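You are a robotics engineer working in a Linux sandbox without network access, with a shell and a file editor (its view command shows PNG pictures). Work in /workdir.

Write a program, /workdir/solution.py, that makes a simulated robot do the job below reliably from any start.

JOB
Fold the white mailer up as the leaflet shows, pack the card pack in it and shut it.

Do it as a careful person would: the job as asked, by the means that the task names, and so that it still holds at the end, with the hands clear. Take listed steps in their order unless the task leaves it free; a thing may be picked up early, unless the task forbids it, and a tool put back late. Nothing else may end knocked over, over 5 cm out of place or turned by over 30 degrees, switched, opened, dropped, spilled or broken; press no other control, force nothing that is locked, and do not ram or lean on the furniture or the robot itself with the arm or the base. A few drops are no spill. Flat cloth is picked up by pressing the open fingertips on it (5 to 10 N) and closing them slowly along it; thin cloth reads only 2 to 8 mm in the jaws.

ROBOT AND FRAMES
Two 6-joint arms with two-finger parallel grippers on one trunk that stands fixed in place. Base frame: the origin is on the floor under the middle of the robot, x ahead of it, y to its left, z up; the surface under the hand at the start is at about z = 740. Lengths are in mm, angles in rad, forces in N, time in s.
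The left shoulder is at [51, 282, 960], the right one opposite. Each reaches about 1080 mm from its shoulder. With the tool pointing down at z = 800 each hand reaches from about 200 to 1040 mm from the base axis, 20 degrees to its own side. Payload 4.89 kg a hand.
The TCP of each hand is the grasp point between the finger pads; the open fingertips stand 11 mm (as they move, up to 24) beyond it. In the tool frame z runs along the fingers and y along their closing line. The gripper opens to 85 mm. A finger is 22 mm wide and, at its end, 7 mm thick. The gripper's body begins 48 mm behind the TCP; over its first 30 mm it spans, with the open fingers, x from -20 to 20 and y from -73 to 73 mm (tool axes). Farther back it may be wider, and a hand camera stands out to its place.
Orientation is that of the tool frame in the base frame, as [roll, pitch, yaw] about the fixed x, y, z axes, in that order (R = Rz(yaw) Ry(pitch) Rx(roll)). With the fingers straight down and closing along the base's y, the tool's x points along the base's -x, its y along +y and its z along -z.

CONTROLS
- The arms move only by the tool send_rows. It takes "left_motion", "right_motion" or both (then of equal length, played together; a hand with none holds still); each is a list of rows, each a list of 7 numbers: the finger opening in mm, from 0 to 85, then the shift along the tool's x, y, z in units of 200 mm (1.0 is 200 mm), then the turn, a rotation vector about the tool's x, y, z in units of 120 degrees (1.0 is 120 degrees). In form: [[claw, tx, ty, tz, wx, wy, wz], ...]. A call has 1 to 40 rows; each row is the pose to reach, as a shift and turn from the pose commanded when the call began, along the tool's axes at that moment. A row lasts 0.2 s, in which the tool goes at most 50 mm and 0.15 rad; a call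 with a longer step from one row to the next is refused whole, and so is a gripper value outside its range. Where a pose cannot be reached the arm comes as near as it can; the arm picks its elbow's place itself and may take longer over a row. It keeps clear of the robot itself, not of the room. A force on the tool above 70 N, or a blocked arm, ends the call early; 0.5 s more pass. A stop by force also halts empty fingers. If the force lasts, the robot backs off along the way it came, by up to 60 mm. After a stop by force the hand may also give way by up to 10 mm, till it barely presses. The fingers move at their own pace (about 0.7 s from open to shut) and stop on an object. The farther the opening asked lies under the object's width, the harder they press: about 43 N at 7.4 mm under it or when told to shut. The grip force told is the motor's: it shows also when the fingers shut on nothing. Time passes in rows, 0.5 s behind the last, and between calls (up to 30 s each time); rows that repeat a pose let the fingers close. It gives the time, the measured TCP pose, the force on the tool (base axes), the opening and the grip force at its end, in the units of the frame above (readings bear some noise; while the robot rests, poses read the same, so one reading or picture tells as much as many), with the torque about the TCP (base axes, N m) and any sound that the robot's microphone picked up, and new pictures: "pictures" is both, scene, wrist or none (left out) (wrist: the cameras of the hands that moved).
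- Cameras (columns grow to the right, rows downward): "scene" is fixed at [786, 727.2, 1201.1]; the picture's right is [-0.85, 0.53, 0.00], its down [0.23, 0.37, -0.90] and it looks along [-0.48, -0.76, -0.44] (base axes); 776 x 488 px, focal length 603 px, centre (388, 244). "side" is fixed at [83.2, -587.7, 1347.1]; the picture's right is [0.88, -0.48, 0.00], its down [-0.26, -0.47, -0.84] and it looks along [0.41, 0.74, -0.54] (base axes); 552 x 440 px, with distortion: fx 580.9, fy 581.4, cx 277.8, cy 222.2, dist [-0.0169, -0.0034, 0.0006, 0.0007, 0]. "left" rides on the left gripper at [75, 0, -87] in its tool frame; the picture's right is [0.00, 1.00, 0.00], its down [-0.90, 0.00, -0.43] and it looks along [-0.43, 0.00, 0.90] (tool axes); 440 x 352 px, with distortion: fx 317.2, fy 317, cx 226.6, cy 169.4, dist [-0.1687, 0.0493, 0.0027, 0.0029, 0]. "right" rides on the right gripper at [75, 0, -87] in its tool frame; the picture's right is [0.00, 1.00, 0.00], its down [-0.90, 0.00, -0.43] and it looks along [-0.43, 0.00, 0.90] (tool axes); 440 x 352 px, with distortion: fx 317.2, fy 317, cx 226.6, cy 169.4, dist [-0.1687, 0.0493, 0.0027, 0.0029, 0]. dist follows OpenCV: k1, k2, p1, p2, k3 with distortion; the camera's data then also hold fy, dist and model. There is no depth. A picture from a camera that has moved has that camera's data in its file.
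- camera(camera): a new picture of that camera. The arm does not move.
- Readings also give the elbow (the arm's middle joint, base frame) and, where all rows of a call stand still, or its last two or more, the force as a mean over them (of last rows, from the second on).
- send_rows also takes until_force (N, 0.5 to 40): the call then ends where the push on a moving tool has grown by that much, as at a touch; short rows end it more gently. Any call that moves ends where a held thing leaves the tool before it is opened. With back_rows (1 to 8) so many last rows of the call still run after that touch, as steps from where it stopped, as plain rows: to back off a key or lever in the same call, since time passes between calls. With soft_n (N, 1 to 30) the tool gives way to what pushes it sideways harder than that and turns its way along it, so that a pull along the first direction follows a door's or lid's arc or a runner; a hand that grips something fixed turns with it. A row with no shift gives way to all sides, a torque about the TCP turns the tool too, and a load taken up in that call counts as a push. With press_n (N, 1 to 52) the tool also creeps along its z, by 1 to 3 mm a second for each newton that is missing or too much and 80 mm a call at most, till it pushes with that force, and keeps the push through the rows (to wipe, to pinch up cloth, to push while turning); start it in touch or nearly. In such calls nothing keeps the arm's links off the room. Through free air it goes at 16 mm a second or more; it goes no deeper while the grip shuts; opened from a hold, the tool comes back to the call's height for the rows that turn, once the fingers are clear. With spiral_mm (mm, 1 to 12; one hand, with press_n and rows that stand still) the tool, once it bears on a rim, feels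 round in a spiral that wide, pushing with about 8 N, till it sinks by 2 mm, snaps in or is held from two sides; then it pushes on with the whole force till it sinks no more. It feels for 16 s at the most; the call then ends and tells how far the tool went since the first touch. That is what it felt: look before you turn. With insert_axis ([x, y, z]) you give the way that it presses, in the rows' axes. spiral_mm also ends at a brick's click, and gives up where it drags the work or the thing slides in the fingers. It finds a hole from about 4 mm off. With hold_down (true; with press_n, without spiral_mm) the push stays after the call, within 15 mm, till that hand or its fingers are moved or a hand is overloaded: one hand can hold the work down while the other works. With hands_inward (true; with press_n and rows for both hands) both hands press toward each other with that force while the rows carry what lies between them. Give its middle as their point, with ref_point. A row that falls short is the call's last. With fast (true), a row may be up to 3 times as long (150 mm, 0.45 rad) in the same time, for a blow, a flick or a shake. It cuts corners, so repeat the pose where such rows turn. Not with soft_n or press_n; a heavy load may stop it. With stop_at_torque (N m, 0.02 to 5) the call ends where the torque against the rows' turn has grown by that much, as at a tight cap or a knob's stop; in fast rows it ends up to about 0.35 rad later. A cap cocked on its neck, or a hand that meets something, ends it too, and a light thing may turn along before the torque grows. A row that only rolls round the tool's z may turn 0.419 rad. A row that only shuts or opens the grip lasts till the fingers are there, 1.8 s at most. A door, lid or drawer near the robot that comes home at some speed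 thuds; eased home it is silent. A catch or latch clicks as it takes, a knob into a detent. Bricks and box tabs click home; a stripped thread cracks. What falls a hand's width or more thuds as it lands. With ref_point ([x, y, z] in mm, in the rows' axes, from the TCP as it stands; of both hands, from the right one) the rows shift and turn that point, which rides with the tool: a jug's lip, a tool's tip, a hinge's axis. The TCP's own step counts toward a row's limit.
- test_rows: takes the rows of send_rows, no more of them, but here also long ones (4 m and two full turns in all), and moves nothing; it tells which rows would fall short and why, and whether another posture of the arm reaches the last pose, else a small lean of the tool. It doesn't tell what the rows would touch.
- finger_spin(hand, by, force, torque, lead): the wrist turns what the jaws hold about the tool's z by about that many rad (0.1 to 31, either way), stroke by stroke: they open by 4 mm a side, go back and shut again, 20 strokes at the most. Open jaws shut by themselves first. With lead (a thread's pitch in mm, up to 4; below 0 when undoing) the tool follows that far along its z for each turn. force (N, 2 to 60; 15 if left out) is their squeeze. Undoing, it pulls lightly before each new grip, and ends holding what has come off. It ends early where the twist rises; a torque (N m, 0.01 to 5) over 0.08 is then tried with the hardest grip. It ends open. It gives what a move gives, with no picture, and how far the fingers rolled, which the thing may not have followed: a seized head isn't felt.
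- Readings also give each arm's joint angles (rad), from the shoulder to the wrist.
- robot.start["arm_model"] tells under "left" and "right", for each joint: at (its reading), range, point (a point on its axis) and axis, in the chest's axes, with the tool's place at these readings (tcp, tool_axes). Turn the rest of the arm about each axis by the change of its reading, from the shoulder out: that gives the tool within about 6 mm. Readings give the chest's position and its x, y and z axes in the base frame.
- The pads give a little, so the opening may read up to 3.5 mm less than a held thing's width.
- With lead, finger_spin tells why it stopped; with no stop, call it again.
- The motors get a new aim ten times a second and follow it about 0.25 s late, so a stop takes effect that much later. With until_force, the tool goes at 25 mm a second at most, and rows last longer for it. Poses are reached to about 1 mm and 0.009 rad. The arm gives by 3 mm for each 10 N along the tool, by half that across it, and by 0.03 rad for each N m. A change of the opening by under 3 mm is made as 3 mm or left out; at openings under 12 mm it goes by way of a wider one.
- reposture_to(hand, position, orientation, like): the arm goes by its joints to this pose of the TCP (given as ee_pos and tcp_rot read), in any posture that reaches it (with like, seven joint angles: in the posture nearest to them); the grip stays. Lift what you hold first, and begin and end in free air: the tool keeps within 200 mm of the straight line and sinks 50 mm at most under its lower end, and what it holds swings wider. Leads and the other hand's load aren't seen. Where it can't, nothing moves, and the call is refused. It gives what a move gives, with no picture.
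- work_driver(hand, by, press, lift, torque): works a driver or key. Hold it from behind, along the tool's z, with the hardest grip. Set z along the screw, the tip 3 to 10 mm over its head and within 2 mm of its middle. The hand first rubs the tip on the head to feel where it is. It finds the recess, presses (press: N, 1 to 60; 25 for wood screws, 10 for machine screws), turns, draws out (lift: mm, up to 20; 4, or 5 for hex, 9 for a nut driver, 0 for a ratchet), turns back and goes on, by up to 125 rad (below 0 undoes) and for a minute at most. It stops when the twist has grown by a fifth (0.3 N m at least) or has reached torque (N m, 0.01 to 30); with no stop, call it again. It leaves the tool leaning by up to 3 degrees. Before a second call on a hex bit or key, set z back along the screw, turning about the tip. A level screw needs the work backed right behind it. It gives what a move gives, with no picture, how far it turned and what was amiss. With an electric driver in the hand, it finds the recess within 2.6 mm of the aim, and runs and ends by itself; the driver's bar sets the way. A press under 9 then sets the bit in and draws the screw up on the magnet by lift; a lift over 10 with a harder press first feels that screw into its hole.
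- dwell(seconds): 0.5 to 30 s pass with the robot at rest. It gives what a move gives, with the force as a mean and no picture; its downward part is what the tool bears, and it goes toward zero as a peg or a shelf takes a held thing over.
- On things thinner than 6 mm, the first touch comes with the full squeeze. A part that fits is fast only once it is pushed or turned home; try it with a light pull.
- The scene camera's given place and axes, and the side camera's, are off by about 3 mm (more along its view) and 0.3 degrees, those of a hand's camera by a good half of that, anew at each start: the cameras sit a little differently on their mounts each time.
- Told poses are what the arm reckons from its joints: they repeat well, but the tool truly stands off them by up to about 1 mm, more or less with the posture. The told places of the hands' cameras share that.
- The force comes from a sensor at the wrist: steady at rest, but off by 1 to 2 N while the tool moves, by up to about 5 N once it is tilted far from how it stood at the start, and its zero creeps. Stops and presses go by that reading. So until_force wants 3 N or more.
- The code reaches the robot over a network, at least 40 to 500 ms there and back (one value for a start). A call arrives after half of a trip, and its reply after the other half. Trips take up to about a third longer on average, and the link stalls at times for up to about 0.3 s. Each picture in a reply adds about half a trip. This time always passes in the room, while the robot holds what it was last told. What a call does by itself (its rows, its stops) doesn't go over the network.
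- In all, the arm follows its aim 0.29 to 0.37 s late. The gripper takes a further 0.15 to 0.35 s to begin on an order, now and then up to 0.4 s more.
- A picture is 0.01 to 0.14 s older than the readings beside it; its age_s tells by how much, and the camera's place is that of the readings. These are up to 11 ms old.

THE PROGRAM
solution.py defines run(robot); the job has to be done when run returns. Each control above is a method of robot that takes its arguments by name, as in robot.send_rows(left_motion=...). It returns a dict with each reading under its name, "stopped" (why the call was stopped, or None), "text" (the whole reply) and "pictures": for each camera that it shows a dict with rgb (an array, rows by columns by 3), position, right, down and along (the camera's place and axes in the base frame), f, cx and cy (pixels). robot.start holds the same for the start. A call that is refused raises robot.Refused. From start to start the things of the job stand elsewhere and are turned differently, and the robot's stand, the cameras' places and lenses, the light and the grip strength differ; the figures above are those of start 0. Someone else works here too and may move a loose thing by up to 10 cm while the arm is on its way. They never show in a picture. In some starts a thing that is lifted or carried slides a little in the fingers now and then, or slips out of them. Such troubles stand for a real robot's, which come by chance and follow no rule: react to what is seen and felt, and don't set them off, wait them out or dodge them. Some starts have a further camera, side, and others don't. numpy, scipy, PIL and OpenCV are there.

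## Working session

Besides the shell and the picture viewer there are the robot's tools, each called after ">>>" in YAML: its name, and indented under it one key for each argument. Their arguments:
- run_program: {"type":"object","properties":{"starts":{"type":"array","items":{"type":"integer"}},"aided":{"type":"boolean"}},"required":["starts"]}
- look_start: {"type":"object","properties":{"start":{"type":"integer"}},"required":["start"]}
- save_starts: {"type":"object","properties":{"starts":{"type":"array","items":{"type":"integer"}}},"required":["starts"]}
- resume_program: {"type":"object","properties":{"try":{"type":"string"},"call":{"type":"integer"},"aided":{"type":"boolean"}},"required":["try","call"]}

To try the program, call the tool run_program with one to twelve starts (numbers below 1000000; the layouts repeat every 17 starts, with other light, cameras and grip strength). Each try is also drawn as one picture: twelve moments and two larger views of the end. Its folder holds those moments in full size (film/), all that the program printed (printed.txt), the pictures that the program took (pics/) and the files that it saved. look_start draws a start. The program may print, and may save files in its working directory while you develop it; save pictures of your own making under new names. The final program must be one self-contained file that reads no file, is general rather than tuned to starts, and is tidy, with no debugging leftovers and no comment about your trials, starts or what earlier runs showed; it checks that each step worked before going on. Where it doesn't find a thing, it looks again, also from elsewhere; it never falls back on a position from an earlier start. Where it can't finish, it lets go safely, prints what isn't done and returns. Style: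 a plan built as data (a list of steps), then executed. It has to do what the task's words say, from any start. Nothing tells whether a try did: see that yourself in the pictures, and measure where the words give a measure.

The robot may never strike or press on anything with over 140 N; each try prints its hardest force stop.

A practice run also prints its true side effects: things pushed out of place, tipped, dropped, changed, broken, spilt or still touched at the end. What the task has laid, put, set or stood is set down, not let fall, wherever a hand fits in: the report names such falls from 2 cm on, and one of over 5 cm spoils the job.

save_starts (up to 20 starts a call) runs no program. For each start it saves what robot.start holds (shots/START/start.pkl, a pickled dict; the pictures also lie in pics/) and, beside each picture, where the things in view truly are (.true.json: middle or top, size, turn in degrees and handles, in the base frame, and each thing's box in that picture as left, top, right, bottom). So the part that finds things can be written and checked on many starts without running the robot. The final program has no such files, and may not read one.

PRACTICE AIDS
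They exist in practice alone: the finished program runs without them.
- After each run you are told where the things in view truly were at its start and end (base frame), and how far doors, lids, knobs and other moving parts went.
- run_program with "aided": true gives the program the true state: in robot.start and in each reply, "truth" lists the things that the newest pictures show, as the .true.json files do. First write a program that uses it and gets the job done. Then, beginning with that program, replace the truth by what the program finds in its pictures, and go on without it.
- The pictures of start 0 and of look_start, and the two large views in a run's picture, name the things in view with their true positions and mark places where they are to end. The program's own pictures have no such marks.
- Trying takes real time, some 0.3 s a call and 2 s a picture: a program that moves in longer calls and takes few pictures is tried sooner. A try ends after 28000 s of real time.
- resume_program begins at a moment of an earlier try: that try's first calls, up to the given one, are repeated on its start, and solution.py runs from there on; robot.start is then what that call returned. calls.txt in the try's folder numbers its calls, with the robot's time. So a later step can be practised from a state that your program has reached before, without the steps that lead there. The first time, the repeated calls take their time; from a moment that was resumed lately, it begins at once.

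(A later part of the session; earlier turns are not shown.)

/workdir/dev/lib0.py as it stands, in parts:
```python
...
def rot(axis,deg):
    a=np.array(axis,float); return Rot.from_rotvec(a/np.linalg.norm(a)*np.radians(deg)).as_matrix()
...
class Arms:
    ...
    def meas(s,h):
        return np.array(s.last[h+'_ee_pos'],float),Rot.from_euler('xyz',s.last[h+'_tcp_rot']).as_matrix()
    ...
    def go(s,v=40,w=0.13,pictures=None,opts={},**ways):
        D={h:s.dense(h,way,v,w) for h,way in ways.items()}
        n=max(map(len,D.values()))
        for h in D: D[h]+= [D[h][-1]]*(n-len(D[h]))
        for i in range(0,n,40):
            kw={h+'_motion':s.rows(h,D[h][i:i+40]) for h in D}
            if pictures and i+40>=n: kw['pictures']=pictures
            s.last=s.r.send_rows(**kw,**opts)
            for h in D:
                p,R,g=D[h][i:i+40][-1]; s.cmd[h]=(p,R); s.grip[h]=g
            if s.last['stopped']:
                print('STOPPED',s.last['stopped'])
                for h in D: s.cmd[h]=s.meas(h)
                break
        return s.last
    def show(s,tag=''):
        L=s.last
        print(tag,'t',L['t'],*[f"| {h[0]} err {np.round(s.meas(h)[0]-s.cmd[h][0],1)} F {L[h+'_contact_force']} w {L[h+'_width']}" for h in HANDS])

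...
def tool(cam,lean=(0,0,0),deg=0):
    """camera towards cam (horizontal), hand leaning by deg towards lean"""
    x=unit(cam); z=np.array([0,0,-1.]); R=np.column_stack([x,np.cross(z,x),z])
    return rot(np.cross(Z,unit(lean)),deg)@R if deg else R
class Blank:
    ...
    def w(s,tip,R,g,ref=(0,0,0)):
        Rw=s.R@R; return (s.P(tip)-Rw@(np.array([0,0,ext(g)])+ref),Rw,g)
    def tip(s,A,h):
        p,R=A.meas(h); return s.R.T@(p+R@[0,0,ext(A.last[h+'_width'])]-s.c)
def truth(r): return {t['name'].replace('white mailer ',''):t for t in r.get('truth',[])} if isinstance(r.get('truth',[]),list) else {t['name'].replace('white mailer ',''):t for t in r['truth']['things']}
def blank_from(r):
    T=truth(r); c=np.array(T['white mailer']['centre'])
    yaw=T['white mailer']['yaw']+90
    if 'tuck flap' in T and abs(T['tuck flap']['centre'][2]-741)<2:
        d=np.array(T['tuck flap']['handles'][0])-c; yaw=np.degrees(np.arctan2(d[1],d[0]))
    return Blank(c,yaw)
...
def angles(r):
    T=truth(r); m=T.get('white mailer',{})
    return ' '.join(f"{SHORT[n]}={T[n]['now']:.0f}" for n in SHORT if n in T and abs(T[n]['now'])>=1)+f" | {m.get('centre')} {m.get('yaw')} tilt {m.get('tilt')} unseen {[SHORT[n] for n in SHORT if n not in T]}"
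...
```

```bash
cd /workdir; python3 - <<'E'
s=open('dev/lib0.py').read()
s=s.replace("""            if s.last['stopped']:
                print('STOPPED',s.last['stopped'])
""","""            for l in s.last['text'].split('\\n'):
                if 'out of reach' in l or 'sound' in l or 'click' in l: print('!!',l)
                for h in D:
                    if l.startswith(h+' hand out of reach'): s.cmd[h]=s.meas(h)
            if s.last['stopped']:
                if 'as much as was asked' not in s.last['stopped']: print('STOPPED',s.last['stopped'])
""")
open('dev/lib0.py','w').write(s)
E
cat dev/lib0.py > solution.py; cat >> solution.py <<'E'
def run(robot):
    A=Arms(robot); B=blank_from(robot.start)
    RL=tool(-V,V,40); RR=tool(-V)
    A.go(left=[B.w([10,40,150],RL,0),B.w([10,40,15],RL,0)],right=[B.w([-110,-200,200],RR,0),B.w([-112,-50,100],RR,0),B.w([-112,-50,10],RR,0)]); A.show()
    A.go(left=[B.w([10,40,0],RL,0)],v=2,opts=dict(until_force=4)); t=B.tip(A,'left'); print(t)
    A.go(left=[B.w(t-[0,0,4],RL,0)],v=2); A.show(); print(B.tip(A,'left'))
    A.go(right=[B.w([-112,-50,-3],RR,0)],v=2,opts=dict(until_force=4)); A.show(); t=B.tip(A,'right'); print(t)
    z0=t[2]
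    for u in (-107,-105,-104,-103):
        r=A.go(right=[B.w([u,-50,z0],RR,0)],v=2); A.show(str(B.tip(A,'right').round(1)))
    for a in (3,8,15,25):
        rad=45.5
        r=A.go(right=[B.w([-51-7-rad*np.cos(np.radians(a)),-50,z0+rad*np.sin(np.radians(a))],RR,0)],v=2,pictures='both'); A.show(str(B.tip(A,'right').round(1))); print(a,angles(r))
    r=robot.camera(camera='side'); print(angles(r))
E
```

```text
(no output)
```

>>> run_program:
  starts: [13]
  aided: true

```text
start 13: the program ran to its end; ended at 23 s after 13 calls; force stops 0; side effects: card mailer is still touched; picture: runs/006_start13/film.png
truly, at the start (base frame, mm): white mailer middle [439.0, 173.0, 741.0], turned -93.0 degrees; card pack middle [502.0, -143.0, 752.0], turned -71.0 degrees; white mailer inside top [443.0, 173.0, 742.0], turned -93.0 degrees; white mailer right lid wing middle [584.0, 71.0, 741.0], turned to 0.0 degrees (shut 90.0, open 0.0); white mailer right back ear middle [506.0, 64.0, 741.0], turned to 0.0 degrees (shut 90.0, open 0.0); white mailer right inner wall middle [431.0, 13.0, 741.0], turned to 0.0 degrees (shut 90.0, open 0.0); white mailer left inner wall middle [447.0, 333.0, 741.0], turned to 0.0 degrees (shut 90.0, open 0.0); white mailer right wall top middle [432.0, 38.0, 741.0], turned to -0.0 degrees (shut 90.0, open 0.0); white mailer left wall top middle [446.0, 308.0, 741.0], turned to -0.0 degrees (shut 90.0, open 0.0); white mailer left back ear middle [517.0, 274.0, 741.0], turned to 0.0 degrees (shut 90.0, open 0.0); white mailer right outer wall middle [433.0, 64.0, 741.0], turned to -0.0 degrees (shut 90.0, open 0.0); mailer leaflet middle [818.0, 147.0, 873.0], turned -109.0 degrees; white mailer tuck flap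 middle [657.0, 162.0, 741.0], turned to -0.0 degrees (shut 90.0, open 0.0); white mailer left outer wall middle [444.0, 282.0, 741.0], turned to -0.0 degrees (shut 90.0, open 0.0); white mailer lid middle [586.0, 166.0, 741.0], turned to -0.0 degrees (shut 90.0, open 0.0); white mailer left lid wing middle [593.0, 260.0, 741.0], turned to 0.0 degrees (shut 90.0, open 0.0)
truly, at the end (base frame, mm): white mailer middle [440.0, 173.0, 741.0], turned -93.0 degrees; card pack middle [502.0, -143.0, 752.0], turned -71.0 degrees; white mailer inside top [444.0, 173.0, 742.0], turned -93.0 degrees; white mailer left outer wall middle [445.0, 283.0, 741.0], turned to 0.0 degrees (shut 90.0, open 0.0); white mailer front wall middle [365.0, 177.0, 741.0], turned to 0.0 degrees (shut 90.0, open 0.0); white mailer right front ear middle [362.0, 72.0, 741.0], turned to 0.0 degrees (shut 90.0, open 0.0); white mailer left back ear middle [517.0, 275.0, 741.0], turned to 0.0 degrees (shut 90.0, open 0.0); white mailer left wall top middle [446.0, 308.0, 741.0], turned to -0.0 degrees (shut 90.0, open 0.0); white mailer back wall middle [514.0, 170.0, 741.0], turned to 0.0 degrees (shut 90.0, open 0.0); white mailer left front ear middle [372.0, 282.0, 741.0], turned to 0.0 degrees (shut 90.0, open 0.0); white mailer left inner wall middle [447.0, 333.0, 741.0], turned to -0.0 degrees (shut 90.0, open 0.0); white mailer right outer wall middle [434.0, 64.0, 741.0], turned to 0.0 degrees (shut 90.0, open 0.0); white mailer right wall top middle [433.0, 38.0, 741.0], turned to -0.0 degrees (shut 90.0, open 0.0); white mailer left lid wing middle [594.0, 261.0, 741.0], turned to 0.0 degrees (shut 90.0, open 0.0); white mailer lid middle [587.0, 166.0, 741.0], turned to -0.0 degrees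 (shut 90.0, open 0.0); white mailer right inner wall middle [432.0, 13.0, 741.0], turned to -0.0 degrees (shut 90.0, open 0.0)
truly, parts that move: white mailer right lid wing turns from 90 (shut) to 0 (open) degrees: 0 at the start, 0 to 0 on the way, 0 at the end; white mailer right back ear turns from 90 (shut) to 0 (open) degrees: 0 at the start, 0 to 0 on the way, 0 at the end; white mailer right inner wall turns from 90 (shut) to 0 (open) degrees: 0 at the start, 0 to 0 on the way, -0 at the end; white mailer left inner wall turns from 90 (shut) to 0 (open) degrees: 0 at the start, 0 to 0 on the way, -0 at the end; white mailer right wall top turns from 90 (shut) to 0 (open) degrees: -0 at the start, -0 to -0 on the way, -0 at the end; white mailer left wall top turns from 90 (shut) to 0 (open) degrees: -0 at the start, -0 to -0 on the way, -0 at the end; white mailer left back ear turns from 90 (shut) to 0 (open) degrees: 0 at the start, 0 to 0 on the way, 0 at the end; white mailer right outer wall turns from 90 (shut) to 0 (open) degrees: -0 at the start, -0 to -0 on the way, 0 at the end
 t 4.8 | l err [-0.6 -0.3 -0.1] F [0.0, 0.1, 1.4] w 0.0 | r err [-0.2 -0.1  0. ] F [-0.1, -1.0, 0.2] w 0.0
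[10.22831419 40.14977583  8.85979562]
 t 8.2 | l err [-0.   0.   3.5] F [-3.2, -0.6, 15.9] w 0.0 | r err [-0.3 -0.2  0.4] F [-0.2, -1.1, -0.1] w 0.0
[10.1403288  40.08078673  8.42205964]
 t 10.6 | l err [0.1 0.2 3.9] F [-0.5, 0.3, 3.4] w 0.0 | r err [0. 0. 0.] F [-0.1, -0.8, 1.0] w 0.0
[-112.24774898  -49.71675622   -0.49999575]
[-106.9  -50.1   -0.5] t 12.1 | l err [0.1 0.2 3.9] F [-0.3, 0.6, 3.7] w 0.0 | r err [ 0.1 -0.1 -0. ] F [0.2, -0.4, -0.2] w 0.0
[-104.9  -50.1   -0.4] t 13.4 | l err [0.1 0.2 3.9] F [-0.4, 0.5, 3.7] w 0.0 | r err [ 0.1 -0.1  0.1] F [0.4, -0.6, 0.5] w 0.0
[-103.7  -50.3   -0.3] t 14.5 | l err [0.1 0.2 3.9] F [-0.8, 0.6, 4.0] w 0.0 | r err [ 0.3 -0.3  0.2] F [-0.5, -0.5, 0.8] w 0.0
[-103.1  -49.8   -0.3] t 15.6 | l err [-0.   0.2  3.9] F [-0.7, 1.1, 3.1] w 0.0 | r err [-0.1  0.2  0.2] F [-0.9, -0.9, 0.8] w 0.0
[-102.9  -49.7    2. ] t 16.9 | l err [-0.   0.2  3.9] F [-0.5, 0.7, 3.2] w 0.0 | r err [0.5 0.2 0.1] F [-0.5, -1.0, 0.2] w 0.0
3  | [440.0, 173.0, 741.0] -93.0 tilt 0 unseen ['T', 'rW', 'rbe']
[-102.9  -49.6    5.8] t 18.4 | l err [-0.   0.2  3.9] F [-0.4, 0.8, 3.5] w 0.0 | r err [ 0.1  0.4 -0. ] F [-0.5, -0.7, -0.2] w 0.0
8  | [440.0, 173.0, 741.0] -93.0 tilt 0 unseen ['T', 'rW', 'rbe']
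[-101.9  -50.2   11. ] t 20.1 | l err [-0.   0.2  3.9] F [-0.7, 0.9, 3.0] w 0.0 | r err [ 0.  -0.2 -0.3] F [-0.3, -0.2, -0.2] w 0.0
15  | [440.0, 173.0, 741.0] -93.0 tilt 0 unseen ['T', 'rW', 'rbe']
[-99.3 -49.7  18.5] t 22.1 | l err [-0.   0.2  3.9] F [-0.6, 0.8, 3.6] w 0.0 | r err [-0.1  0.3 -0.2] F [-0.3, -0.2, 0.0] w 0.0
25  | [440.0, 173.0, 741.0] -93.0 tilt 0 unseen ['T', 'rW', 'rbe']
 | [440.0, 173.0, 741.0] -93.0 tilt 0 unseen ['T', 'rW', 'rbe']
```

```bash
cd /workdir; cat >> dev/lib0.py <<'E'
def hold(A,h,n,axis=None):
    p,R=A.cmd[h]; g=A.grip[h]
    kw={h+'_motion':[[g,0,0,0,0,0,0]]*8}
    A.last=A.r.send_rows(**kw,press_n=n,hold_down=True,insert_axis=[float(x) for x in R.T@(-Z if axis is None else axis)]); A.cmd[h]=A.meas(h)
    print('hold',A.last['stopped'],A.last[h+'_contact_force'],[l for l in A.last['text'].split('\n') if ':' not in l or not l.split(':')[1].strip()[0] in '[0123456789'])
E
cat dev/lib0.py > solution.py; cat >> solution.py <<'E'
def run(robot):
    A=Arms(robot); B=blank_from(robot.start)
    RL=tool(-V,V,35); RR=tool(-V)
    A.go(left=[B.w([10,10,150],RL,50),B.w([10,10,12],RL,50)],right=[B.w([-110,-200,200],RR,0),B.w([-112,-30,100],RR,0),B.w([-112,-30,6],RR,0)]); A.show()
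    hold(A,'left',20); A.show(); print(B.tip(A,'left'))
    A.go(right=[B.w([-112,-30,-3],RR,0)],v=2,opts=dict(until_force=4)); A.show(); t=B.tip(A,'right'); print(t)
    z0=t[2]
    for u in (-107,-105,-104,-103):
        r=A.go(right=[B.w([u,-30,z0],RR,0)],v=2); A.show(str(B.tip(A,'right').round(1)))
    for a in (3,8,15,25):
        rad=45.5
        r=A.go(right=[B.w([-51-7-rad*np.cos(np.radians(a)),-30,z0+rad*np.sin(np.radians(a))],RR,0)],v=2,pictures='both'); A.show(str(B.tip(A,'right').round(1))); print(a,angles(r))
    r=robot.camera(camera='side'); print(angles(r))
E
```

```text
(no output)
```

>>> run_program:
  starts: [13]
  aided: true

```text
start 13: the program ran to its end; ended at 23 s after 12 calls; force stops 0; side effects: card mailer is still touched; picture: runs/007_start13/film.png
truly, at the start (base frame, mm): white mailer middle [439.0, 173.0, 741.0], turned -93.0 degrees; card pack middle [502.0, -143.0, 752.0], turned -71.0 degrees; white mailer inside top [443.0, 173.0, 742.0], turned -93.0 degrees; white mailer right lid wing middle [584.0, 71.0, 741.0], turned to 0.0 degrees (shut 90.0, open 0.0); white mailer right back ear middle [506.0, 64.0, 741.0], turned to 0.0 degrees (shut 90.0, open 0.0); white mailer right inner wall middle [431.0, 13.0, 741.0], turned to 0.0 degrees (shut 90.0, open 0.0); white mailer left inner wall middle [447.0, 333.0, 741.0], turned to 0.0 degrees (shut 90.0, open 0.0); white mailer right wall top middle [432.0, 38.0, 741.0], turned to -0.0 degrees (shut 90.0, open 0.0); white mailer left wall top middle [446.0, 308.0, 741.0], turned to -0.0 degrees (shut 90.0, open 0.0); white mailer left back ear middle [517.0, 274.0, 741.0], turned to 0.0 degrees (shut 90.0, open 0.0); white mailer right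 outer wall middle [433.0, 64.0, 741.0], turned to -0.0 degrees (shut 90.0, open 0.0); mailer leaflet middle [818.0, 147.0, 873.0], turned -109.0 degrees; white mailer tuck flap middle [657.0, 162.0, 741.0], turned to -0.0 degrees (shut 90.0, open 0.0); white mailer left outer wall middle [444.0, 282.0, 741.0], turned to -0.0 degrees (shut 90.0, open 0.0); white mailer lid middle [586.0, 166.0, 741.0], turned to -0.0 degrees (shut 90.0, open 0.0); white mailer left lid wing middle [593.0, 260.0, 741.0], turned to 0.0 degrees (shut 90.0, open 0.0)
truly, at the end (base frame, mm): white mailer middle [439.0, 173.0, 741.0], turned -93.0 degrees; card pack middle [502.0, -143.0, 752.0], turned -71.0 degrees; white mailer inside top [443.0, 173.0, 742.0], turned -93.0 degrees; white mailer front wall middle [365.0, 177.0, 741.0], turned to 0.0 degrees (shut 90.0, open 0.0); white mailer back wall middle [513.0, 170.0, 741.0], turned to 0.0 degrees (shut 90.0, open 0.0); white mailer right front ear middle [361.0, 72.0, 741.0], turned to 0.0 degrees (shut 90.0, open 0.0); white mailer left outer wall middle [444.0, 283.0, 741.0], turned to 0.0 degrees (shut 90.0, open 0.0); white mailer left back ear middle [517.0, 275.0, 741.0], turned to 0.0 degrees (shut 90.0, open 0.0); white mailer left wall top middle [446.0, 308.0, 741.0], turned to -0.0 degrees (shut 90.0, open 0.0); white mailer left front ear middle [371.0, 282.0, 741.0], turned to 0.0 degrees (shut 90.0, open 0.0); white mailer right outer wall middle [433.0, 64.0, 741.0], turned to 0.0 degrees (shut 90.0, open 0.0); white mailer lid middle [586.0, 166.0, 741.0], turned to -0.0 degrees (shut 90.0, open 0.0); white mailer left inner wall middle [447.0, 334.0, 741.0], turned to -0.0 degrees (shut 90.0, open 0.0); white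 mailer right wall top middle [432.0, 38.0, 741.0], turned to -0.0 degrees (shut 90.0, open 0.0); white mailer left lid wing middle [593.0, 260.0, 741.0], turned to 0.0 degrees (shut 90.0, open 0.0); white mailer right inner wall middle [431.0, 13.0, 741.0], turned to -0.0 degrees (shut 90.0, open 0.0)
truly, parts that move: white mailer right lid wing turns from 90 (shut) to 0 (open) degrees: 0 at the start, 0 to 0 on the way, 0 at the end; white mailer right back ear turns from 90 (shut) to 0 (open) degrees: 0 at the start, 0 to 0 on the way, 0 at the end; white mailer right inner wall turns from 90 (shut) to 0 (open) degrees: 0 at the start, 0 to 0 on the way, -0 at the end; white mailer left inner wall turns from 90 (shut) to 0 (open) degrees: 0 at the start, 0 to 0 on the way, -0 at the end; white mailer right wall top turns from 90 (shut) to 0 (open) degrees: -0 at the start, -0 to -0 on the way, -0 at the end; white mailer left wall top turns from 90 (shut) to 0 (open) degrees: -0 at the start, -0 to -0 on the way, -0 at the end; white mailer left back ear turns from 90 (shut) to 0 (open) degrees: 0 at the start, 0 to 0 on the way, 0 at the end; white mailer right outer wall turns from 90 (shut) to 0 (open) degrees: -0 at the start, -0 to -0 on the way, 0 at the end
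 t 4.8 | l err [-0.5 -0.3  0. ] F [0.2, 0.3, 1.2] w 50.5 | r err [-0.4  0.2 -0.1] F [-0.2, -0.9, -0.2] w 0.0
hold None [0.5, -1.3, 17.1] []
 t 8.4 | l err [0. 0. 0.] F [0.5, -1.3, 17.1] w 52.1 | r err [-0.4  0.   0.2] F [-0.3, -1.1, -0.4] w 0.0
[10.97546346  9.66575839  7.27679698]
 t 10.4 | l err [-0.3  0.1 -0.1] F [0.2, -3.3, 20.8] w 52.1 | r err [0. 0. 0.] F [0.0, -0.1, 0.3] w 0.0
[-112.95010368  -30.12454031   -0.59977571]
[-106.3  -30.1   -0.4] t 11.8 | l err [-0.3  0.1 -0.1] F [0.1, -3.4, 20.5] w 52.1 | r err [ 0.8 -0.2  0.2] F [-0.5, -1.3, -0.4] w 0.0
[-104.7  -30.2   -0.4] t 13.1 | l err [-0.3  0.2 -0.1] F [-0.1, -3.1, 20.4] w 52.1 | r err [ 0.3 -0.3  0.2] F [-1.0, -0.7, 1.2] w 0.0
[-104.   -29.6   -0.5] t 14.2 | l err [-0.3  0.2 -0.2] F [0.1, -3.1, 20.5] w 52.1 | r err [0.1 0.2 0.1] F [-1.0, -0.8, -0.3] w 0.0
[-103.6  -29.6   -0.4] t 15.3 | l err [-0.3  0.2 -0.1] F [-0.2, -3.2, 20.4] w 52.1 | r err [-0.5  0.3  0.2] F [-2.8, 0.9, -0.3] w 0.0
[-103.5  -29.9    1.7] t 16.6 | l err [-0.3  0.2 -0.1] F [-0.1, -3.4, 20.1] w 52.1 | r err [ 0.1 -0.  -0.1] F [-3.1, 0.9, -1.0] w 0.0
3 F=3 | [439.0, 173.0, 741.0] -93.0 tilt 0 unseen ['T', 'rW', 'rI']
[-102.9  -29.7    5.3] t 18.1 | l err [-0.3  0.2 -0.1] F [0.3, -3.2, 20.6] w 52.1 | r err [ 0.3  0.2 -0.4] F [-2.7, 1.2, -0.5] w 0.0
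8 F=7 | [439.0, 173.0, 741.0] -93.0 tilt 0 unseen ['T', 'rW', 'rI']
[-101.7  -30.5   11. ] t 19.9 | l err [-0.3  0.2 -0.2] F [-0.2, -2.9, 20.4] w 52.1 | r err [ 0.3 -0.7 -0.2] F [-0.2, -0.3, -0.8] w 0.0
15  | [439.0, 173.0, 741.0] -93.0 tilt 0 unseen ['T', 'rW', 'rI']
[-98.8 -29.5  18.8] t 21.8 | l err [-0.3  0.3 -0.2] F [-0.1, -3.1, 20.4] w 52.1 | r err [0.5 0.4 0.2] F [0.1, -0.2, -1.4] w 0.0
25  | [439.0, 173.0, 741.0] -93.0 tilt 0 unseen ['T', 'rW', 'rI']
 | [439.0, 173.0, 741.0] -93.0 tilt 0 unseen ['T', 'rW', 'rbe']
```

```bash
cd /workdir; cat dev/lib0.py > solution.py; cat >> solution.py <<'E'
def run(robot):
    A=Arms(robot); B=blank_from(robot.start)
    RL=tool(-V,V,35); RR=tool(-V); v=-45
    A.go(left=[B.w([25,50,150],RL,30),B.w([25,50,12],RL,30)],right=[B.w([-110,-200,200],RR,0),B.w([-112,v,100],RR,0),B.w([-112,v,6],RR,0)]); A.show()
    hold(A,'left',35); A.show(); print(B.tip(A,'left'))
    A.go(right=[B.w([-112,v,-3],RR,0)],v=2,opts=dict(until_force=4)); t=B.tip(A,'right'); print(t)
    z0=t[2]+0.2
    def P(a,r): return B.w([-51-6.5-r*np.cos(np.radians(a)),v,z0+r*np.sin(np.radians(a))],RR,0)
    def look(tag):
        r=robot.camera(camera='side'); print(tag,A.last['t'],angles(r),A.last['right_contact_force'])
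    A.go(right=[P(0,44.5)],v=2); A.show()
    for a0,a1 in ((0,20),(20,40),(40,60)):
        A.go(right=[P(a,44.5) for a in range(a0,a1+1,4)],v=4); look(a1)
    A.go(right=[P(a,38) for a in (70,80,90)],v=8); look(90)
    def back(a):
        A.go(right=[P(b,38) for b in range(a,85,-10)]+[B.w([-112,v,30],RR,0)],v=15); look('free')
    back(90)
    for a in (110,130,150,170):
        A.go(right=[P(b,38) for b in range(90,a+1,10)],v=10); look(a)
        back(a)
    robot.dwell(seconds=10); look('10s'); robot.dwell(seconds=30); look('40s')
E
```

```text
(no output)
```

>>> run_program:
  starts: [13]
  aided: true

```text
start 13: the program ran to its end; ended at 93 s after 34 calls; force stops 0; side effects: card mailer is still touched; picture: runs/008_start13/film.png
truly, at the start (base frame, mm): white mailer middle [439.0, 173.0, 741.0], turned -93.0 degrees; card pack middle [502.0, -143.0, 752.0], turned -71.0 degrees; white mailer inside top [443.0, 173.0, 742.0], turned -93.0 degrees; white mailer right lid wing middle [584.0, 71.0, 741.0], turned to 0.0 degrees (shut 90.0, open 0.0); white mailer right back ear middle [506.0, 64.0, 741.0], turned to 0.0 degrees (shut 90.0, open 0.0); white mailer right inner wall middle [431.0, 13.0, 741.0], turned to 0.0 degrees (shut 90.0, open 0.0); white mailer left inner wall middle [447.0, 333.0, 741.0], turned to 0.0 degrees (shut 90.0, open 0.0); white mailer right wall top middle [432.0, 38.0, 741.0], turned to -0.0 degrees (shut 90.0, open 0.0); white mailer left wall top middle [446.0, 308.0, 741.0], turned to -0.0 degrees (shut 90.0, open 0.0); white mailer left back ear middle [517.0, 274.0, 741.0], turned to 0.0 degrees (shut 90.0, open 0.0); white mailer right outer wall middle [433.0, 64.0, 741.0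], turned to -0.0 degrees (shut 90.0, open 0.0); mailer leaflet middle [818.0, 147.0, 873.0], turned -109.0 degrees; white mailer tuck flap middle [657.0, 162.0, 741.0], turned to -0.0 degrees (shut 90.0, open 0.0); white mailer left outer wall middle [444.0, 282.0, 741.0], turned to -0.0 degrees (shut 90.0, open 0.0); white mailer lid middle [586.0, 166.0, 741.0], turned to -0.0 degrees (shut 90.0, open 0.0); white mailer left lid wing middle [593.0, 260.0, 741.0], turned to 0.0 degrees (shut 90.0, open 0.0)
truly, at the end (base frame, mm): white mailer middle [440.0, 174.0, 741.0], turned -93.0 degrees; card pack middle [502.0, -143.0, 752.0], turned -71.0 degrees; white mailer inside top [444.0, 173.0, 742.0], turned -93.0 degrees; white mailer left outer wall middle [446.0, 283.0, 741.0], turned to 0.1 degrees (shut 90.0, open 0.0); white mailer left back ear middle [518.0, 275.0, 741.0], turned to 0.1 degrees (shut 90.0, open 0.0); white mailer front wall middle [366.0, 177.0, 741.0], turned to 0.0 degrees (shut 90.0, open 0.0); white mailer left wall top middle [447.0, 309.0, 741.0], turned to -0.0 degrees (shut 90.0, open 0.0); white mailer back wall middle [514.0, 170.0, 741.0], turned to 0.1 degrees (shut 90.0, open 0.0); white mailer right front ear middle [362.0, 72.0, 741.0], turned to -0.0 degrees (shut 90.0, open 0.0); white mailer left inner wall middle [448.0, 334.0, 741.0], turned to -0.0 degrees (shut 90.0, open 0.0); white mailer left front ear middle [373.0, 282.0, 741.0], turned to 0.0 degrees (shut 90.0, open 0.0); white mailer left lid wing middle [595.0, 260.0, 741.0], turned to 0.0 degrees (shut 90.0, open 0.0); white mailer lid middle [588.0, 166.0, 741.0], turned to -0.1 degrees (shut 90.0, open 0.0); white mailer right outer wall middle [434.0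, 64.0, 741.0], turned to 0.1 degrees (shut 90.0, open 0.0); white mailer right wall top middle [433.0, 38.0, 741.0], turned to -0.0 degrees (shut 90.0, open 0.0); white mailer right inner wall middle [431.0, 13.0, 741.0], turned to -0.0 degrees (shut 90.0, open 0.0)
truly, parts that move: white mailer right lid wing turns from 90 (shut) to 0 (open) degrees: 0 at the start, 0 to 0 on the way, 0 at the end; white mailer right back ear turns from 90 (shut) to 0 (open) degrees: 0 at the start, 0 to 0 on the way, 0 at the end; white mailer right inner wall turns from 90 (shut) to 0 (open) degrees: 0 at the start, 0 to 0 on the way, -0 at the end; white mailer left inner wall turns from 90 (shut) to 0 (open) degrees: 0 at the start, 0 to 0 on the way, -0 at the end; white mailer right wall top turns from 90 (shut) to 0 (open) degrees: -0 at the start, -0 to -0 on the way, -0 at the end; white mailer left wall top turns from 90 (shut) to 0 (open) degrees: -0 at the start, -0 to -0 on the way, -0 at the end; white mailer left back ear turns from 90 (shut) to 0 (open) degrees: 0 at the start, 0 to 0.1 on the way, 0.1 at the end; white mailer right outer wall turns from 90 (shut) to 0 (open) degrees: -0 at the start, -0 to 0.2 on the way, 0.1 at the end
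 t 4.8 | l err [ 0.  -0.6  0.6] F [0.0, 0.5, 0.5] w 30.0 | r err [ 0.3 -0.3 -0.1] F [-0.3, -1.0, -0.3] w 0.0
hold None [-4.5, -0.7, 32.9] []
 t 7.9 | l err [0. 0. 0.] F [-4.5, -0.7, 32.9] w 31.6 | r err [-0.5 -0.1  0.3] F [-0.7, -0.9, -0.3] w 0.0
[25.79134708 49.74407526  7.08719923]
[-112.96240253  -45.19731312   -0.39992091]
 t 11.9 | l err [0.2 0.  0. ] F [-4.5, -0.6, 35.9] w 32.1 | r err [-0.9 -0.1  0.1] F [-4.5, -1.6, 2.1] w 0.0
20 14.2  | [439.0, 173.0, 741.0] -93.0 tilt 0 unseen ['T', 'rW', 'rbe'] [-0.2, -1.2, -0.4]
40 16.6  | [439.0, 173.0, 741.0] -93.0 tilt 0 unseen ['T', 'rW', 'rbe'] [0.1, -0.5, -0.4]
60 19.1  | [439.0, 173.0, 741.0] -93.0 tilt 0 unseen ['T', 'rW', 'rbe'] [-0.4, -0.6, -0.1]
90 21.1  | [439.0, 173.0, 741.0] -93.0 tilt 0 unseen ['T', 'rW', 'rbe'] [-0.8, -0.2, 0.6]
free 23.4  | [439.0, 173.0, 741.0] -93.0 tilt 0 unseen ['T', 'rW', 'rbe'] [0.5, -0.9, 0.2]
110 26.2  | [439.0, 173.0, 741.0] -93.0 tilt 0 unseen ['T', 'rW', 'rbe'] [-0.8, -1.4, 0.0]
free 28.8  | [439.0, 173.0, 741.0] -93.0 tilt 0 unseen ['T', 'rW', 'rbe'] [-0.3, -0.2, 0.2]
130 32.2  | [439.0, 173.0, 741.0] -93.0 tilt 0 unseen ['Lid', 'T', 'rW'] [-0.1, -0.1, 0.6]
free 35.3  | [439.0, 173.0, 741.0] -93.0 tilt 0 unseen ['T', 'rW', 'rbe'] [-0.3, -0.5, 0.8]
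150 39.0  | [439.0, 173.0, 741.0] -93.0 tilt 0 unseen ['Lid', 'T', 'rW'] [0.0, -0.3, 0.2]
free 42.4  | [439.0, 173.0, 741.0] -93.0 tilt 0 unseen ['T', 'rW', 'rbe'] [0.6, -1.2, 0.4]
170 46.4  | [439.0, 173.0, 741.0] -93.0 tilt 0 unseen ['Lid', 'T', 'rW'] [0.6, 0.1, 0.3]
free 50.3  | [440.0, 173.0, 741.0] -93.0 tilt 0 unseen ['T', 'rW', 'rbe'] [0.3, -0.8, 0.4]
10s 50.3  | [440.0, 173.0, 741.0] -93.0 tilt 0 unseen ['T', 'rW', 'rbe'] [0.3, -0.8, 0.4]
40s 50.3  | [440.0, 174.0, 741.0] -93.0 tilt 0 unseen ['T', 'rW', 'rbe'] [0.3, -0.8, 0.4]
```

```bash
cd /workdir; cat dev/lib0.py > solution.py; cat >> solution.py <<'E'
def run(robot):
    A=Arms(robot); B=blank_from(robot.start)
    RL=tool(-V,V,35); v=-20
    A.go(left=[B.w([15,30,150],RL,50),B.w([15,30,12],RL,50)],right=[B.w([-110,-200,200],tool(-V),0)]); A.show()
    hold(A,'left',30)
    for RR,off,pre in ((tool(-V),6.5,2.5),(tool(-U),11,1.5),(tool(-U),11,3)):
        u0=-98-off
        A.go(right=[B.w([u0-8,v,60],RR,0),B.w([u0-8,v,4],RR,0)])
        A.go(right=[B.w([u0-8,v,-3],RR,0)],v=2,opts=dict(until_force=4)); z0=B.tip(A,'right')[2]+0.2
        A.go(right=[B.w([u0-3,v,z0],RR,0)]*2,v=2); f0=np.array(A.last['right_contact_force']); print('off',off,'pre',pre,'z0',z0,f0)
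        def P(a,r): return B.w([-51-off-r*np.cos(np.radians(a)),v,z0+r*np.sin(np.radians(a))],RR,0)
        for a in (0,1.5,3,6,9,12,16,20):
            A.go(right=[P(a,47-pre)]*3,v=2,pictures='scene')
            print(a,B.tip(A,'right').round(1),(A.last['right_contact_force']-f0).round(1),A.last['right_width'],truth(A.last).get('front wall',{}).get('now'),truth(A.last)['white mailer']['centre'])
        A.go(right=[B.w([u0-8,v,20],RR,0)])
E
```

```text
(no output)
```

>>> run_program:
  starts: [13]
  aided: true

```text
start 13: the program ran to its end; ended at 71 s after 38 calls; force stops 0; side effects: card mailer is still touched; picture: runs/009_start13/film.png
truly, at the start (base frame, mm): white mailer middle [439.0, 173.0, 741.0], turned -93.0 degrees; card pack middle [502.0, -143.0, 752.0], turned -71.0 degrees; white mailer inside top [443.0, 173.0, 742.0], turned -93.0 degrees; white mailer right lid wing middle [584.0, 71.0, 741.0], turned to 0.0 degrees (shut 90.0, open 0.0); white mailer right back ear middle [506.0, 64.0, 741.0], turned to 0.0 degrees (shut 90.0, open 0.0); white mailer right inner wall middle [431.0, 13.0, 741.0], turned to 0.0 degrees (shut 90.0, open 0.0); white mailer left inner wall middle [447.0, 333.0, 741.0], turned to 0.0 degrees (shut 90.0, open 0.0); white mailer right wall top middle [432.0, 38.0, 741.0], turned to -0.0 degrees (shut 90.0, open 0.0); white mailer left wall top middle [446.0, 308.0, 741.0], turned to -0.0 degrees (shut 90.0, open 0.0); white mailer left back ear middle [517.0, 274.0, 741.0], turned to 0.0 degrees (shut 90.0, open 0.0); white mailer right outer wall middle [433.0, 64.0, 741.0], turned to -0.0 degrees (shut 90.0, open 0.0); mailer leaflet middle [818.0, 147.0, 873.0], turned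 -109.0 degrees; white mailer tuck flap middle [657.0, 162.0, 741.0], turned to -0.0 degrees (shut 90.0, open 0.0); white mailer left outer wall middle [444.0, 282.0, 741.0], turned to -0.0 degrees (shut 90.0, open 0.0); white mailer lid middle [586.0, 166.0, 741.0], turned to -0.0 degrees (shut 90.0, open 0.0); white mailer left lid wing middle [593.0, 260.0, 741.0], turned to 0.0 degrees (shut 90.0, open 0.0)
truly, at the end (base frame, mm): white mailer middle [440.0, 173.0, 741.0], turned -93.0 degrees; card pack middle [502.0, -143.0, 752.0], turned -71.0 degrees; white mailer inside top [444.0, 173.0, 742.0], turned -93.0 degrees; white mailer front wall middle [366.0, 177.0, 741.0], turned to 0.7 degrees (shut 90.0, open 0.0); white mailer left outer wall middle [445.0, 283.0, 741.0], turned to 0.0 degrees (shut 90.0, open 0.0); white mailer back wall middle [515.0, 170.0, 741.0], turned to 0.0 degrees (shut 90.0, open 0.0); white mailer left back ear middle [518.0, 275.0, 741.0], turned to 0.1 degrees (shut 90.0, open 0.0); white mailer left wall top middle [446.0, 308.0, 741.0], turned to -0.0 degrees (shut 90.0, open 0.0); white mailer right front ear middle [362.0, 72.0, 741.0], turned to -0.0 degrees (shut 90.0, open 0.0); white mailer left front ear middle [372.0, 282.0, 741.0], turned to 0.0 degrees (shut 90.0, open 0.0); white mailer left inner wall middle [447.0, 334.0, 741.0], turned to -0.0 degrees (shut 90.0, open 0.0); white mailer lid middle [588.0, 166.0, 741.0], turned to -0.0 degrees (shut 90.0, open 0.0); white mailer left lid wing middle [594.0, 261.0, 741.0], turned to 0.0 degrees (shut 90.0, open 0.0); white mailer right outer wall middle [435.0, 64.0, 741.0], turned to 0.0 degrees (shut 90.0, open 0.0); white mailer right back ear middle [508.0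, 65.0, 741.0], turned to 0.0 degrees (shut 90.0, open 0.0); white mailer right wall top middle [434.0, 38.0, 741.0], turned to -0.0 degrees (shut 90.0, open 0.0)
truly, parts that move: white mailer right lid wing turns from 90 (shut) to 0 (open) degrees: 0 at the start, 0 to 0 on the way, 0 at the end; white mailer right back ear turns from 90 (shut) to 0 (open) degrees: 0 at the start, 0 to 0 on the way, 0 at the end; white mailer right inner wall turns from 90 (shut) to 0 (open) degrees: 0 at the start, 0 to 0 on the way, 0 at the end; white mailer left inner wall turns from 90 (shut) to 0 (open) degrees: 0 at the start, 0 to 0 on the way, -0 at the end; white mailer right wall top turns from 90 (shut) to 0 (open) degrees: -0 at the start, -0 to -0 on the way, -0 at the end; white mailer left wall top turns from 90 (shut) to 0 (open) degrees: -0 at the start, -0 to -0 on the way, -0 at the end; white mailer left back ear turns from 90 (shut) to 0 (open) degrees: 0 at the start, 0 to 0.1 on the way, 0.1 at the end; white mailer right outer wall turns from 90 (shut) to 0 (open) degrees: -0 at the start, -0 to -0 on the way, 0 at the end
 t 4.2 | l err [-0.4 -0.3  0.7] F [0.3, 0.6, 1.3] w 50.5 | r err [ 0.1 -0.2 -0.4] F [-0.1, -0.5, 0.0] w 0.0
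hold None [-4.4, -1.0, 31.2] []
off 6.5 pre 2.5 z0 -0.19999575001695574 [-0.1 -1.1  0.1]
0 [-103.3  -19.8   -0.3] [-3.8  0.1  0.8] 0.0 0.0 [439.0, 173.0, 741.0]
1.5 [-102.9  -19.9    0.3] [-4.7 -0.1  0.3] 0.0 0.9 [439.0, 173.0, 741.0]
3 [-103.1  -20.     1.3] [-2.7 -0.6 -0.1] 0.0 2.1 [439.0, 173.0, 741.0]
6 [-102.7  -19.9    4. ] [-2.6 -0.6 -0.3] 0.0 5.7 [439.0, 173.0, 741.0]
9 [-102.1  -20.1    5.8] [-4.3  0.1 -0.5] 0.0 8.0 [439.0, 173.0, 741.0]
12 [-101.6  -19.7    9. ] [-0.4  0.8  0. ] 0.0 0.0 [439.0, 173.0, 741.0]
16 [-100.3  -19.8   11.8] [ 0.   0.4 -0.3] 0.0 0.0 [439.0, 173.0, 741.0]
20 [-98.9 -19.9  15.3] [-0.2  0.  -0.4] 0.0 0.0 [440.0, 173.0, 741.0]
off 11 pre 1.5 z0 -0.19979542386276988 [-0.4 -1.2  0.7]
0 [-107.8  -20.1   -0.2] [-1.4  0.5 -0.2] 0.0 0.0 [440.0, 173.0, 741.0]
1.5 [-107.8  -20.4    0.8] [-3.6  0.7 -0.8] 0.0 0.4 [440.0, 173.0, 741.0]
3 [-107.3  -20.1    2.1] [ 0.1  1.  -0.3] 0.0 0.4 [440.0, 173.0, 741.0]
6 [-106.8  -19.9    4.4] [ 0.3  0.6 -0.3] 0.0 0.4 [440.0, 173.0, 741.0]
9 [-106.7  -20.4    6.9] [ 0.6  0.1 -0.1] 0.0 0.4 [440.0, 173.0, 741.0]
12 [-106.1  -20.     9.1] [ 0.4  0.2 -0.1] 0.0 0.4 [440.0, 173.0, 741.0]
16 [-105.   -20.6   12.3] [-0.2  0.7 -0.2] 0.0 0.4 [440.0, 173.0, 741.0]
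20 [-104.5  -20.    14.9] [ 0.5  0.4 -0.8] 0.0 0.4 [440.0, 173.0, 741.0]
off 11 pre 3 z0 -0.29979542386267893 [-0.3 -1.5 -0.3]
0 [-107.8  -19.9   -0.3] [-5.1  0.1  1.3] 0.0 0.4 [440.0, 173.0, 741.0]
1.5 [-107.8  -19.8    0.3] [-4.9 -0.1  0.2] 0.0 1.2 [440.0, 173.0, 741.0]
3 [-107.6  -19.9    1.5] [-4.6  0.   0.4] 0.0 2.6 [440.0, 173.0, 741.0]
6 [-107.7  -20.     3.5] [-4.3  0.8 -0.4] 0.0 5.2 [440.0, 173.0, 741.0]
9 [-105.5  -19.7    6.2] [-0.3  1.2  0.2] 0.0 0.7 [440.0, 173.0, 741.0]
12 [-105.1  -20.4    8.8] [0.  1.1 0.7] 0.0 0.7 [440.0, 173.0, 741.0]
16 [-104.1  -20.8   12.3] [-0.2  0.8  0.1] 0.0 0.7 [440.0, 173.0, 741.0]
20 [-103.5  -19.9   14.8] [-0.8  1.2  0.2] 0.0 0.7 [440.0, 173.0, 741.0]
```

```bash
cd /workdir; cat dev/lib0.py > solution.py; cat >> solution.py <<'E'
def run(robot):
    A=Arms(robot); B=blank_from(robot.start)
    RL=tool(-V,V,35); v=-25
    A.go(left=[B.w([15,30,150],RL,50),B.w([15,30,12],RL,50)],right=[B.w([-110,-200,200],tool(-V),0)]); A.show()
    hold(A,'left',35)
    RR=tool(-V); off=6.5; u0=-98-off
    for pre,dz,l0,l1,sp in ((2.5,0.2,0,0,2),(1.5,0.2,0,0,2),(5,0.2,0,0,2),(2.5,-2,0,0,2),(2.5,0.2,0,0,15),(2.5,0.2,8,8,2),(2.5,0.2,8,25,2),(2.5,0.2,0,-20,2),(2.5,-2,0,-20,2),(4,-2,0,-20,2)):
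        def P(a,r,dz=0):
            l=l0+(l1-l0)*a/18; R=rot(V,l)@RR
            toe=np.array([-51-r*np.cos(np.radians(a)),v,z0+dz+r*np.sin(np.radians(a))])
            return B.w(toe-rot(V,l)@[off,0,0],R,0)
        z0=0
        A.go(right=[P(0,56,30),P(0,56,4)])
        A.go(right=[P(0,56,-3)],v=2,opts=dict(until_force=4)); z0=B.tip(A,'right')[2]-off*np.sin(np.radians(l0))
        A.go(right=[P(0,50,dz),P(0,47-pre,dz),P(0,47-pre,dz)],v=2); f=A.last['right_contact_force']
        A.go(right=[P(a,47-pre) for a in (np.arange(1,10)*2 if sp<5 else [9,18])],v=sp,pictures='scene')
        print(pre,dz,l0,l1,sp,'z0',round(z0,1),f,A.last['right_contact_force'],truth(A.last).get('front wall',{}).get('now'),truth(A.last)['white mailer']['centre'])
        A.go(right=[B.w([u0-12,v,20],RR,0)],pictures='scene'); print('   rest',truth(A.last).get('front wall',{}).get('now'))
        B.c[:2]=truth(A.last)['white mailer']['centre'][:2]
E
```

```text
(no output)
```

>>> run_program:
  starts: [13]
  aided: true

```text
start 13: the program ran to its end; ended at 106 s after 52 calls; force stops 0; side effects: card mailer is still touched; picture: runs/010_start13/film.png
truly, at the start (base frame, mm): white mailer middle [439.0, 173.0, 741.0], turned -93.0 degrees; card pack middle [502.0, -143.0, 752.0], turned -71.0 degrees; white mailer inside top [443.0, 173.0, 742.0], turned -93.0 degrees; white mailer right lid wing middle [584.0, 71.0, 741.0], turned to 0.0 degrees (shut 90.0, open 0.0); white mailer right back ear middle [506.0, 64.0, 741.0], turned to 0.0 degrees (shut 90.0, open 0.0); white mailer right inner wall middle [431.0, 13.0, 741.0], turned to 0.0 degrees (shut 90.0, open 0.0); white mailer left inner wall middle [447.0, 333.0, 741.0], turned to 0.0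 degrees (shut 90.0, open 0.0); white mailer right wall top middle [432.0, 38.0, 741.0], turned to -0.0 degrees (shut 90.0, open 0.0); white mailer left wall top middle [446.0, 308.0, 741.0], turned to -0.0 degrees (shut 90.0, open 0.0); white mailer left back ear middle [517.0, 274.0, 741.0], turned to 0.0 degrees (shut 90.0, open 0.0); white mailer right outer wall middle [433.0, 64.0, 741.0], turned to -0.0 degrees (shut 90.0, open 0.0); mailer leaflet middle [818.0, 147.0, 873.0], turned -109.0 degrees; white mailer tuck flap middle [657.0, 162.0, 741.0], turned to -0.0 degrees (shut 90.0, open 0.0); white mailer left outer wall middle [444.0, 282.0, 741.0], turned to -0.0 degrees (shut 90.0, open 0.0); white mailer lid middle [586.0, 166.0, 741.0], turned to -0.0 degrees (shut 90.0, open 0.0); white mailer left lid wing middle [593.0, 260.0, 741.0], turned to 0.0 degrees (shut 90.0, open 0.0)
truly, at the end (base frame, mm): white mailer middle [440.0, 174.0, 741.0], turned -93.0 degrees; card pack middle [502.0, -143.0, 752.0], turned -71.0 degrees; white mailer inside top [444.0, 174.0, 742.0], turned -93.0 degrees; white mailer front wall middle [366.0, 177.0, 741.0], turned to 0.7 degrees (shut 90.0, open 0.0); white mailer left outer wall middle [445.0, 283.0, 741.0], turned to 0.0 degrees (shut 90.0, open 0.0); white mailer back wall middle [515.0, 170.0, 741.0], turned to 0.1 degrees (shut 90.0, open 0.0); white mailer left back ear middle [518.0, 276.0, 741.0], turned to 0.1 degrees (shut 90.0, open 0.0); white mailer left wall top middle [446.0, 309.0, 741.0], turned to -0.0 degrees (shut 90.0, open 0.0); white mailer right front ear middle [363.0, 72.0, 741.0], turned to -0.0 degrees (shut 90.0, open 0.0); white mailer left front ear middle [372.0, 282.0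, 741.0], turned to 0.0 degrees (shut 90.0, open 0.0); white mailer left inner wall middle [448.0, 334.0, 741.0], turned to -0.0 degrees (shut 90.0, open 0.0); white mailer lid middle [588.0, 167.0, 741.0], turned to -0.0 degrees (shut 90.0, open 0.0); white mailer left lid wing middle [594.0, 261.0, 741.0], turned to 0.0 degrees (shut 90.0, open 0.0); white mailer right outer wall middle [436.0, 64.0, 741.0], turned to 0.0 degrees (shut 90.0, open 0.0); white mailer right back ear middle [509.0, 65.0, 741.0], turned to 0.0 degrees (shut 90.0, open 0.0); white mailer right wall top middle [434.0, 39.0, 741.0], turned to -0.0 degrees (shut 90.0, open 0.0)
truly, parts that move: white mailer right lid wing turns from 90 (shut) to 0 (open) degrees: 0 at the start, 0 to 0 on the way, 0 at the end; white mailer right back ear turns from 90 (shut) to 0 (open) degrees: 0 at the start, 0 to 0 on the way, 0 at the end; white mailer right inner wall turns from 90 (shut) to 0 (open) degrees: 0 at the start, 0 to 0 on the way, 0 at the end; white mailer left inner wall turns from 90 (shut) to 0 (open) degrees: 0 at the start, 0 to 0 on the way, -0 at the end; white mailer right wall top turns from 90 (shut) to 0 (open) degrees: -0 at the start, -0 to -0 on the way, -0 at the end; white mailer left wall top turns from 90 (shut) to 0 (open) degrees: -0 at the start, -0 to -0 on the way, -0 at the end; white mailer left back ear turns from 90 (shut) to 0 (open) degrees: 0 at the start, 0 to 0.1 on the way, 0.1 at the end; white mailer right outer wall turns from 90 (shut) to 0 (open) degrees: -0 at the start, -0 to -0 on the way, 0 at the end
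 t 4.2 | l err [ 0.4 -0.7  0.2] F [0.4, 0.6, 1.1] w 50.5 | r err [ 0.2 -0.5 -0.1] F [0.1, -0.6, 0.1] w 0.0
hold None [-2.9, -4.0, 34.6] []
2.5 0.2 0 0 2 z0 -0.3 [-3.5, 0.2, -0.2] [-0.2, -0.5, 0.3] 0.0 [439.0, 173.0, 741.0]
   rest 0.0
1.5 0.2 0 0 2 z0 -0.6 [-2.3, -0.3, 0.7] [-0.6, -0.5, 0.8] 0.8 [439.0, 173.0, 741.0]
   rest 0.8
5 0.2 0 0 2 z0 -0.3 [-9.1, -0.5, 0.8] [-8.0, -2.3, 0.2] 15.1 [440.0, 174.0, 741.0]
   rest 0.0
2.5 -2 0 0 2 z0 -0.4 [-4.7, -0.6, 5.7] [-0.6, -0.9, 0.2] 0.0 [440.0, 174.0, 741.0]
   rest 0.0
2.5 0.2 0 0 15 z0 -0.6 [-3.7, -0.4, 2.5] [0.1, -1.3, 0.4] 0.0 [440.0, 174.0, 741.0]
   rest 0.0
2.5 0.2 8 8 2 z0 -0.7 [-4.0, -1.1, 0.6] [0.1, -0.9, -0.2] 0.8 [440.0, 174.0, 741.0]
   rest 0.8
2.5 0.2 8 25 2 z0 -1.0 [-4.9, -0.5, 1.8] [-0.3, -1.9, -1.8] 0.4 [440.0, 174.0, 741.0]
   rest 0.4
2.5 0.2 0 -20 2 z0 -0.5 [-5.5, -1.1, 0.0] [-0.5, 0.2, -0.1] 0.2 [440.0, 174.0, 741.0]
   rest 0.2
2.5 -2 0 -20 2 z0 -0.6 [-4.0, -0.5, 5.4] [-0.7, 0.2, 1.3] 1.0 [440.0, 174.0, 741.0]
   rest 1.0
4 -2 0 -20 2 z0 -0.5 [-7.9, -0.8, 6.1] [-6.0, 1.5, -0.3] 15.7 [440.0, 174.0, 741.0]
   rest 0.7
```

```bash
cd /workdir; cat dev/lib0.py > solution.py; cat >> solution.py <<'E'
def run(robot):
    A=Arms(robot); B=blank_from(robot.start)
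    RL=tool(-V,V,35); RR=tool(-V); v=-35
    A.go(left=[B.w([22,40,150],RL,36),B.w([22,40,12],RL,36)],right=[B.w([-110,-200,200],RR,0),B.w([-112,v,100],RR,0),B.w([-112,v,6],RR,0)]); A.show()
    hold(A,'left',45)
    A.go(right=[B.w([-112,v,-3],RR,0)],v=2,opts=dict(until_force=4)); t=B.tip(A,'right'); print(t)
    z0=t[2]+0.2
    def P(a,r): return B.w([-51-6.5-r*np.cos(np.radians(a)),v,z0+r*np.sin(np.radians(a))],RR,0)
    def look(tag):
        r=robot.camera(camera='side'); f=robot.dwell(seconds=0.6); print(tag,f['t'],angles(r)[:60],f['right_contact_force'],f['right_torque'])
    look('zero')
    A.go(right=[P(0,42)],v=2); look(0)
    for a0,a1 in ((0,20),(20,40),(40,60)):
        A.go(right=[P(a,42) for a in range(a0,a1+1,4)],v=4); look(a1)
    def back(a):
        A.go(right=[P(b,38) for b in range(a,85,-10)]+[B.w([-112,v,25],RR,0)],v=15); look('free')
    A.go(right=[P(a,38) for a in (70,80,90)],v=8); look(90)
    back(90)
    for a in (110,130,150,170):
        A.go(right=[P(b,38) for b in range(90,a+1,10)],v=10); look(a)
        back(a)
    robot.dwell(seconds=10); look('10s'); robot.dwell(seconds=30); look('40s')
E
```

```text
(no output)
```

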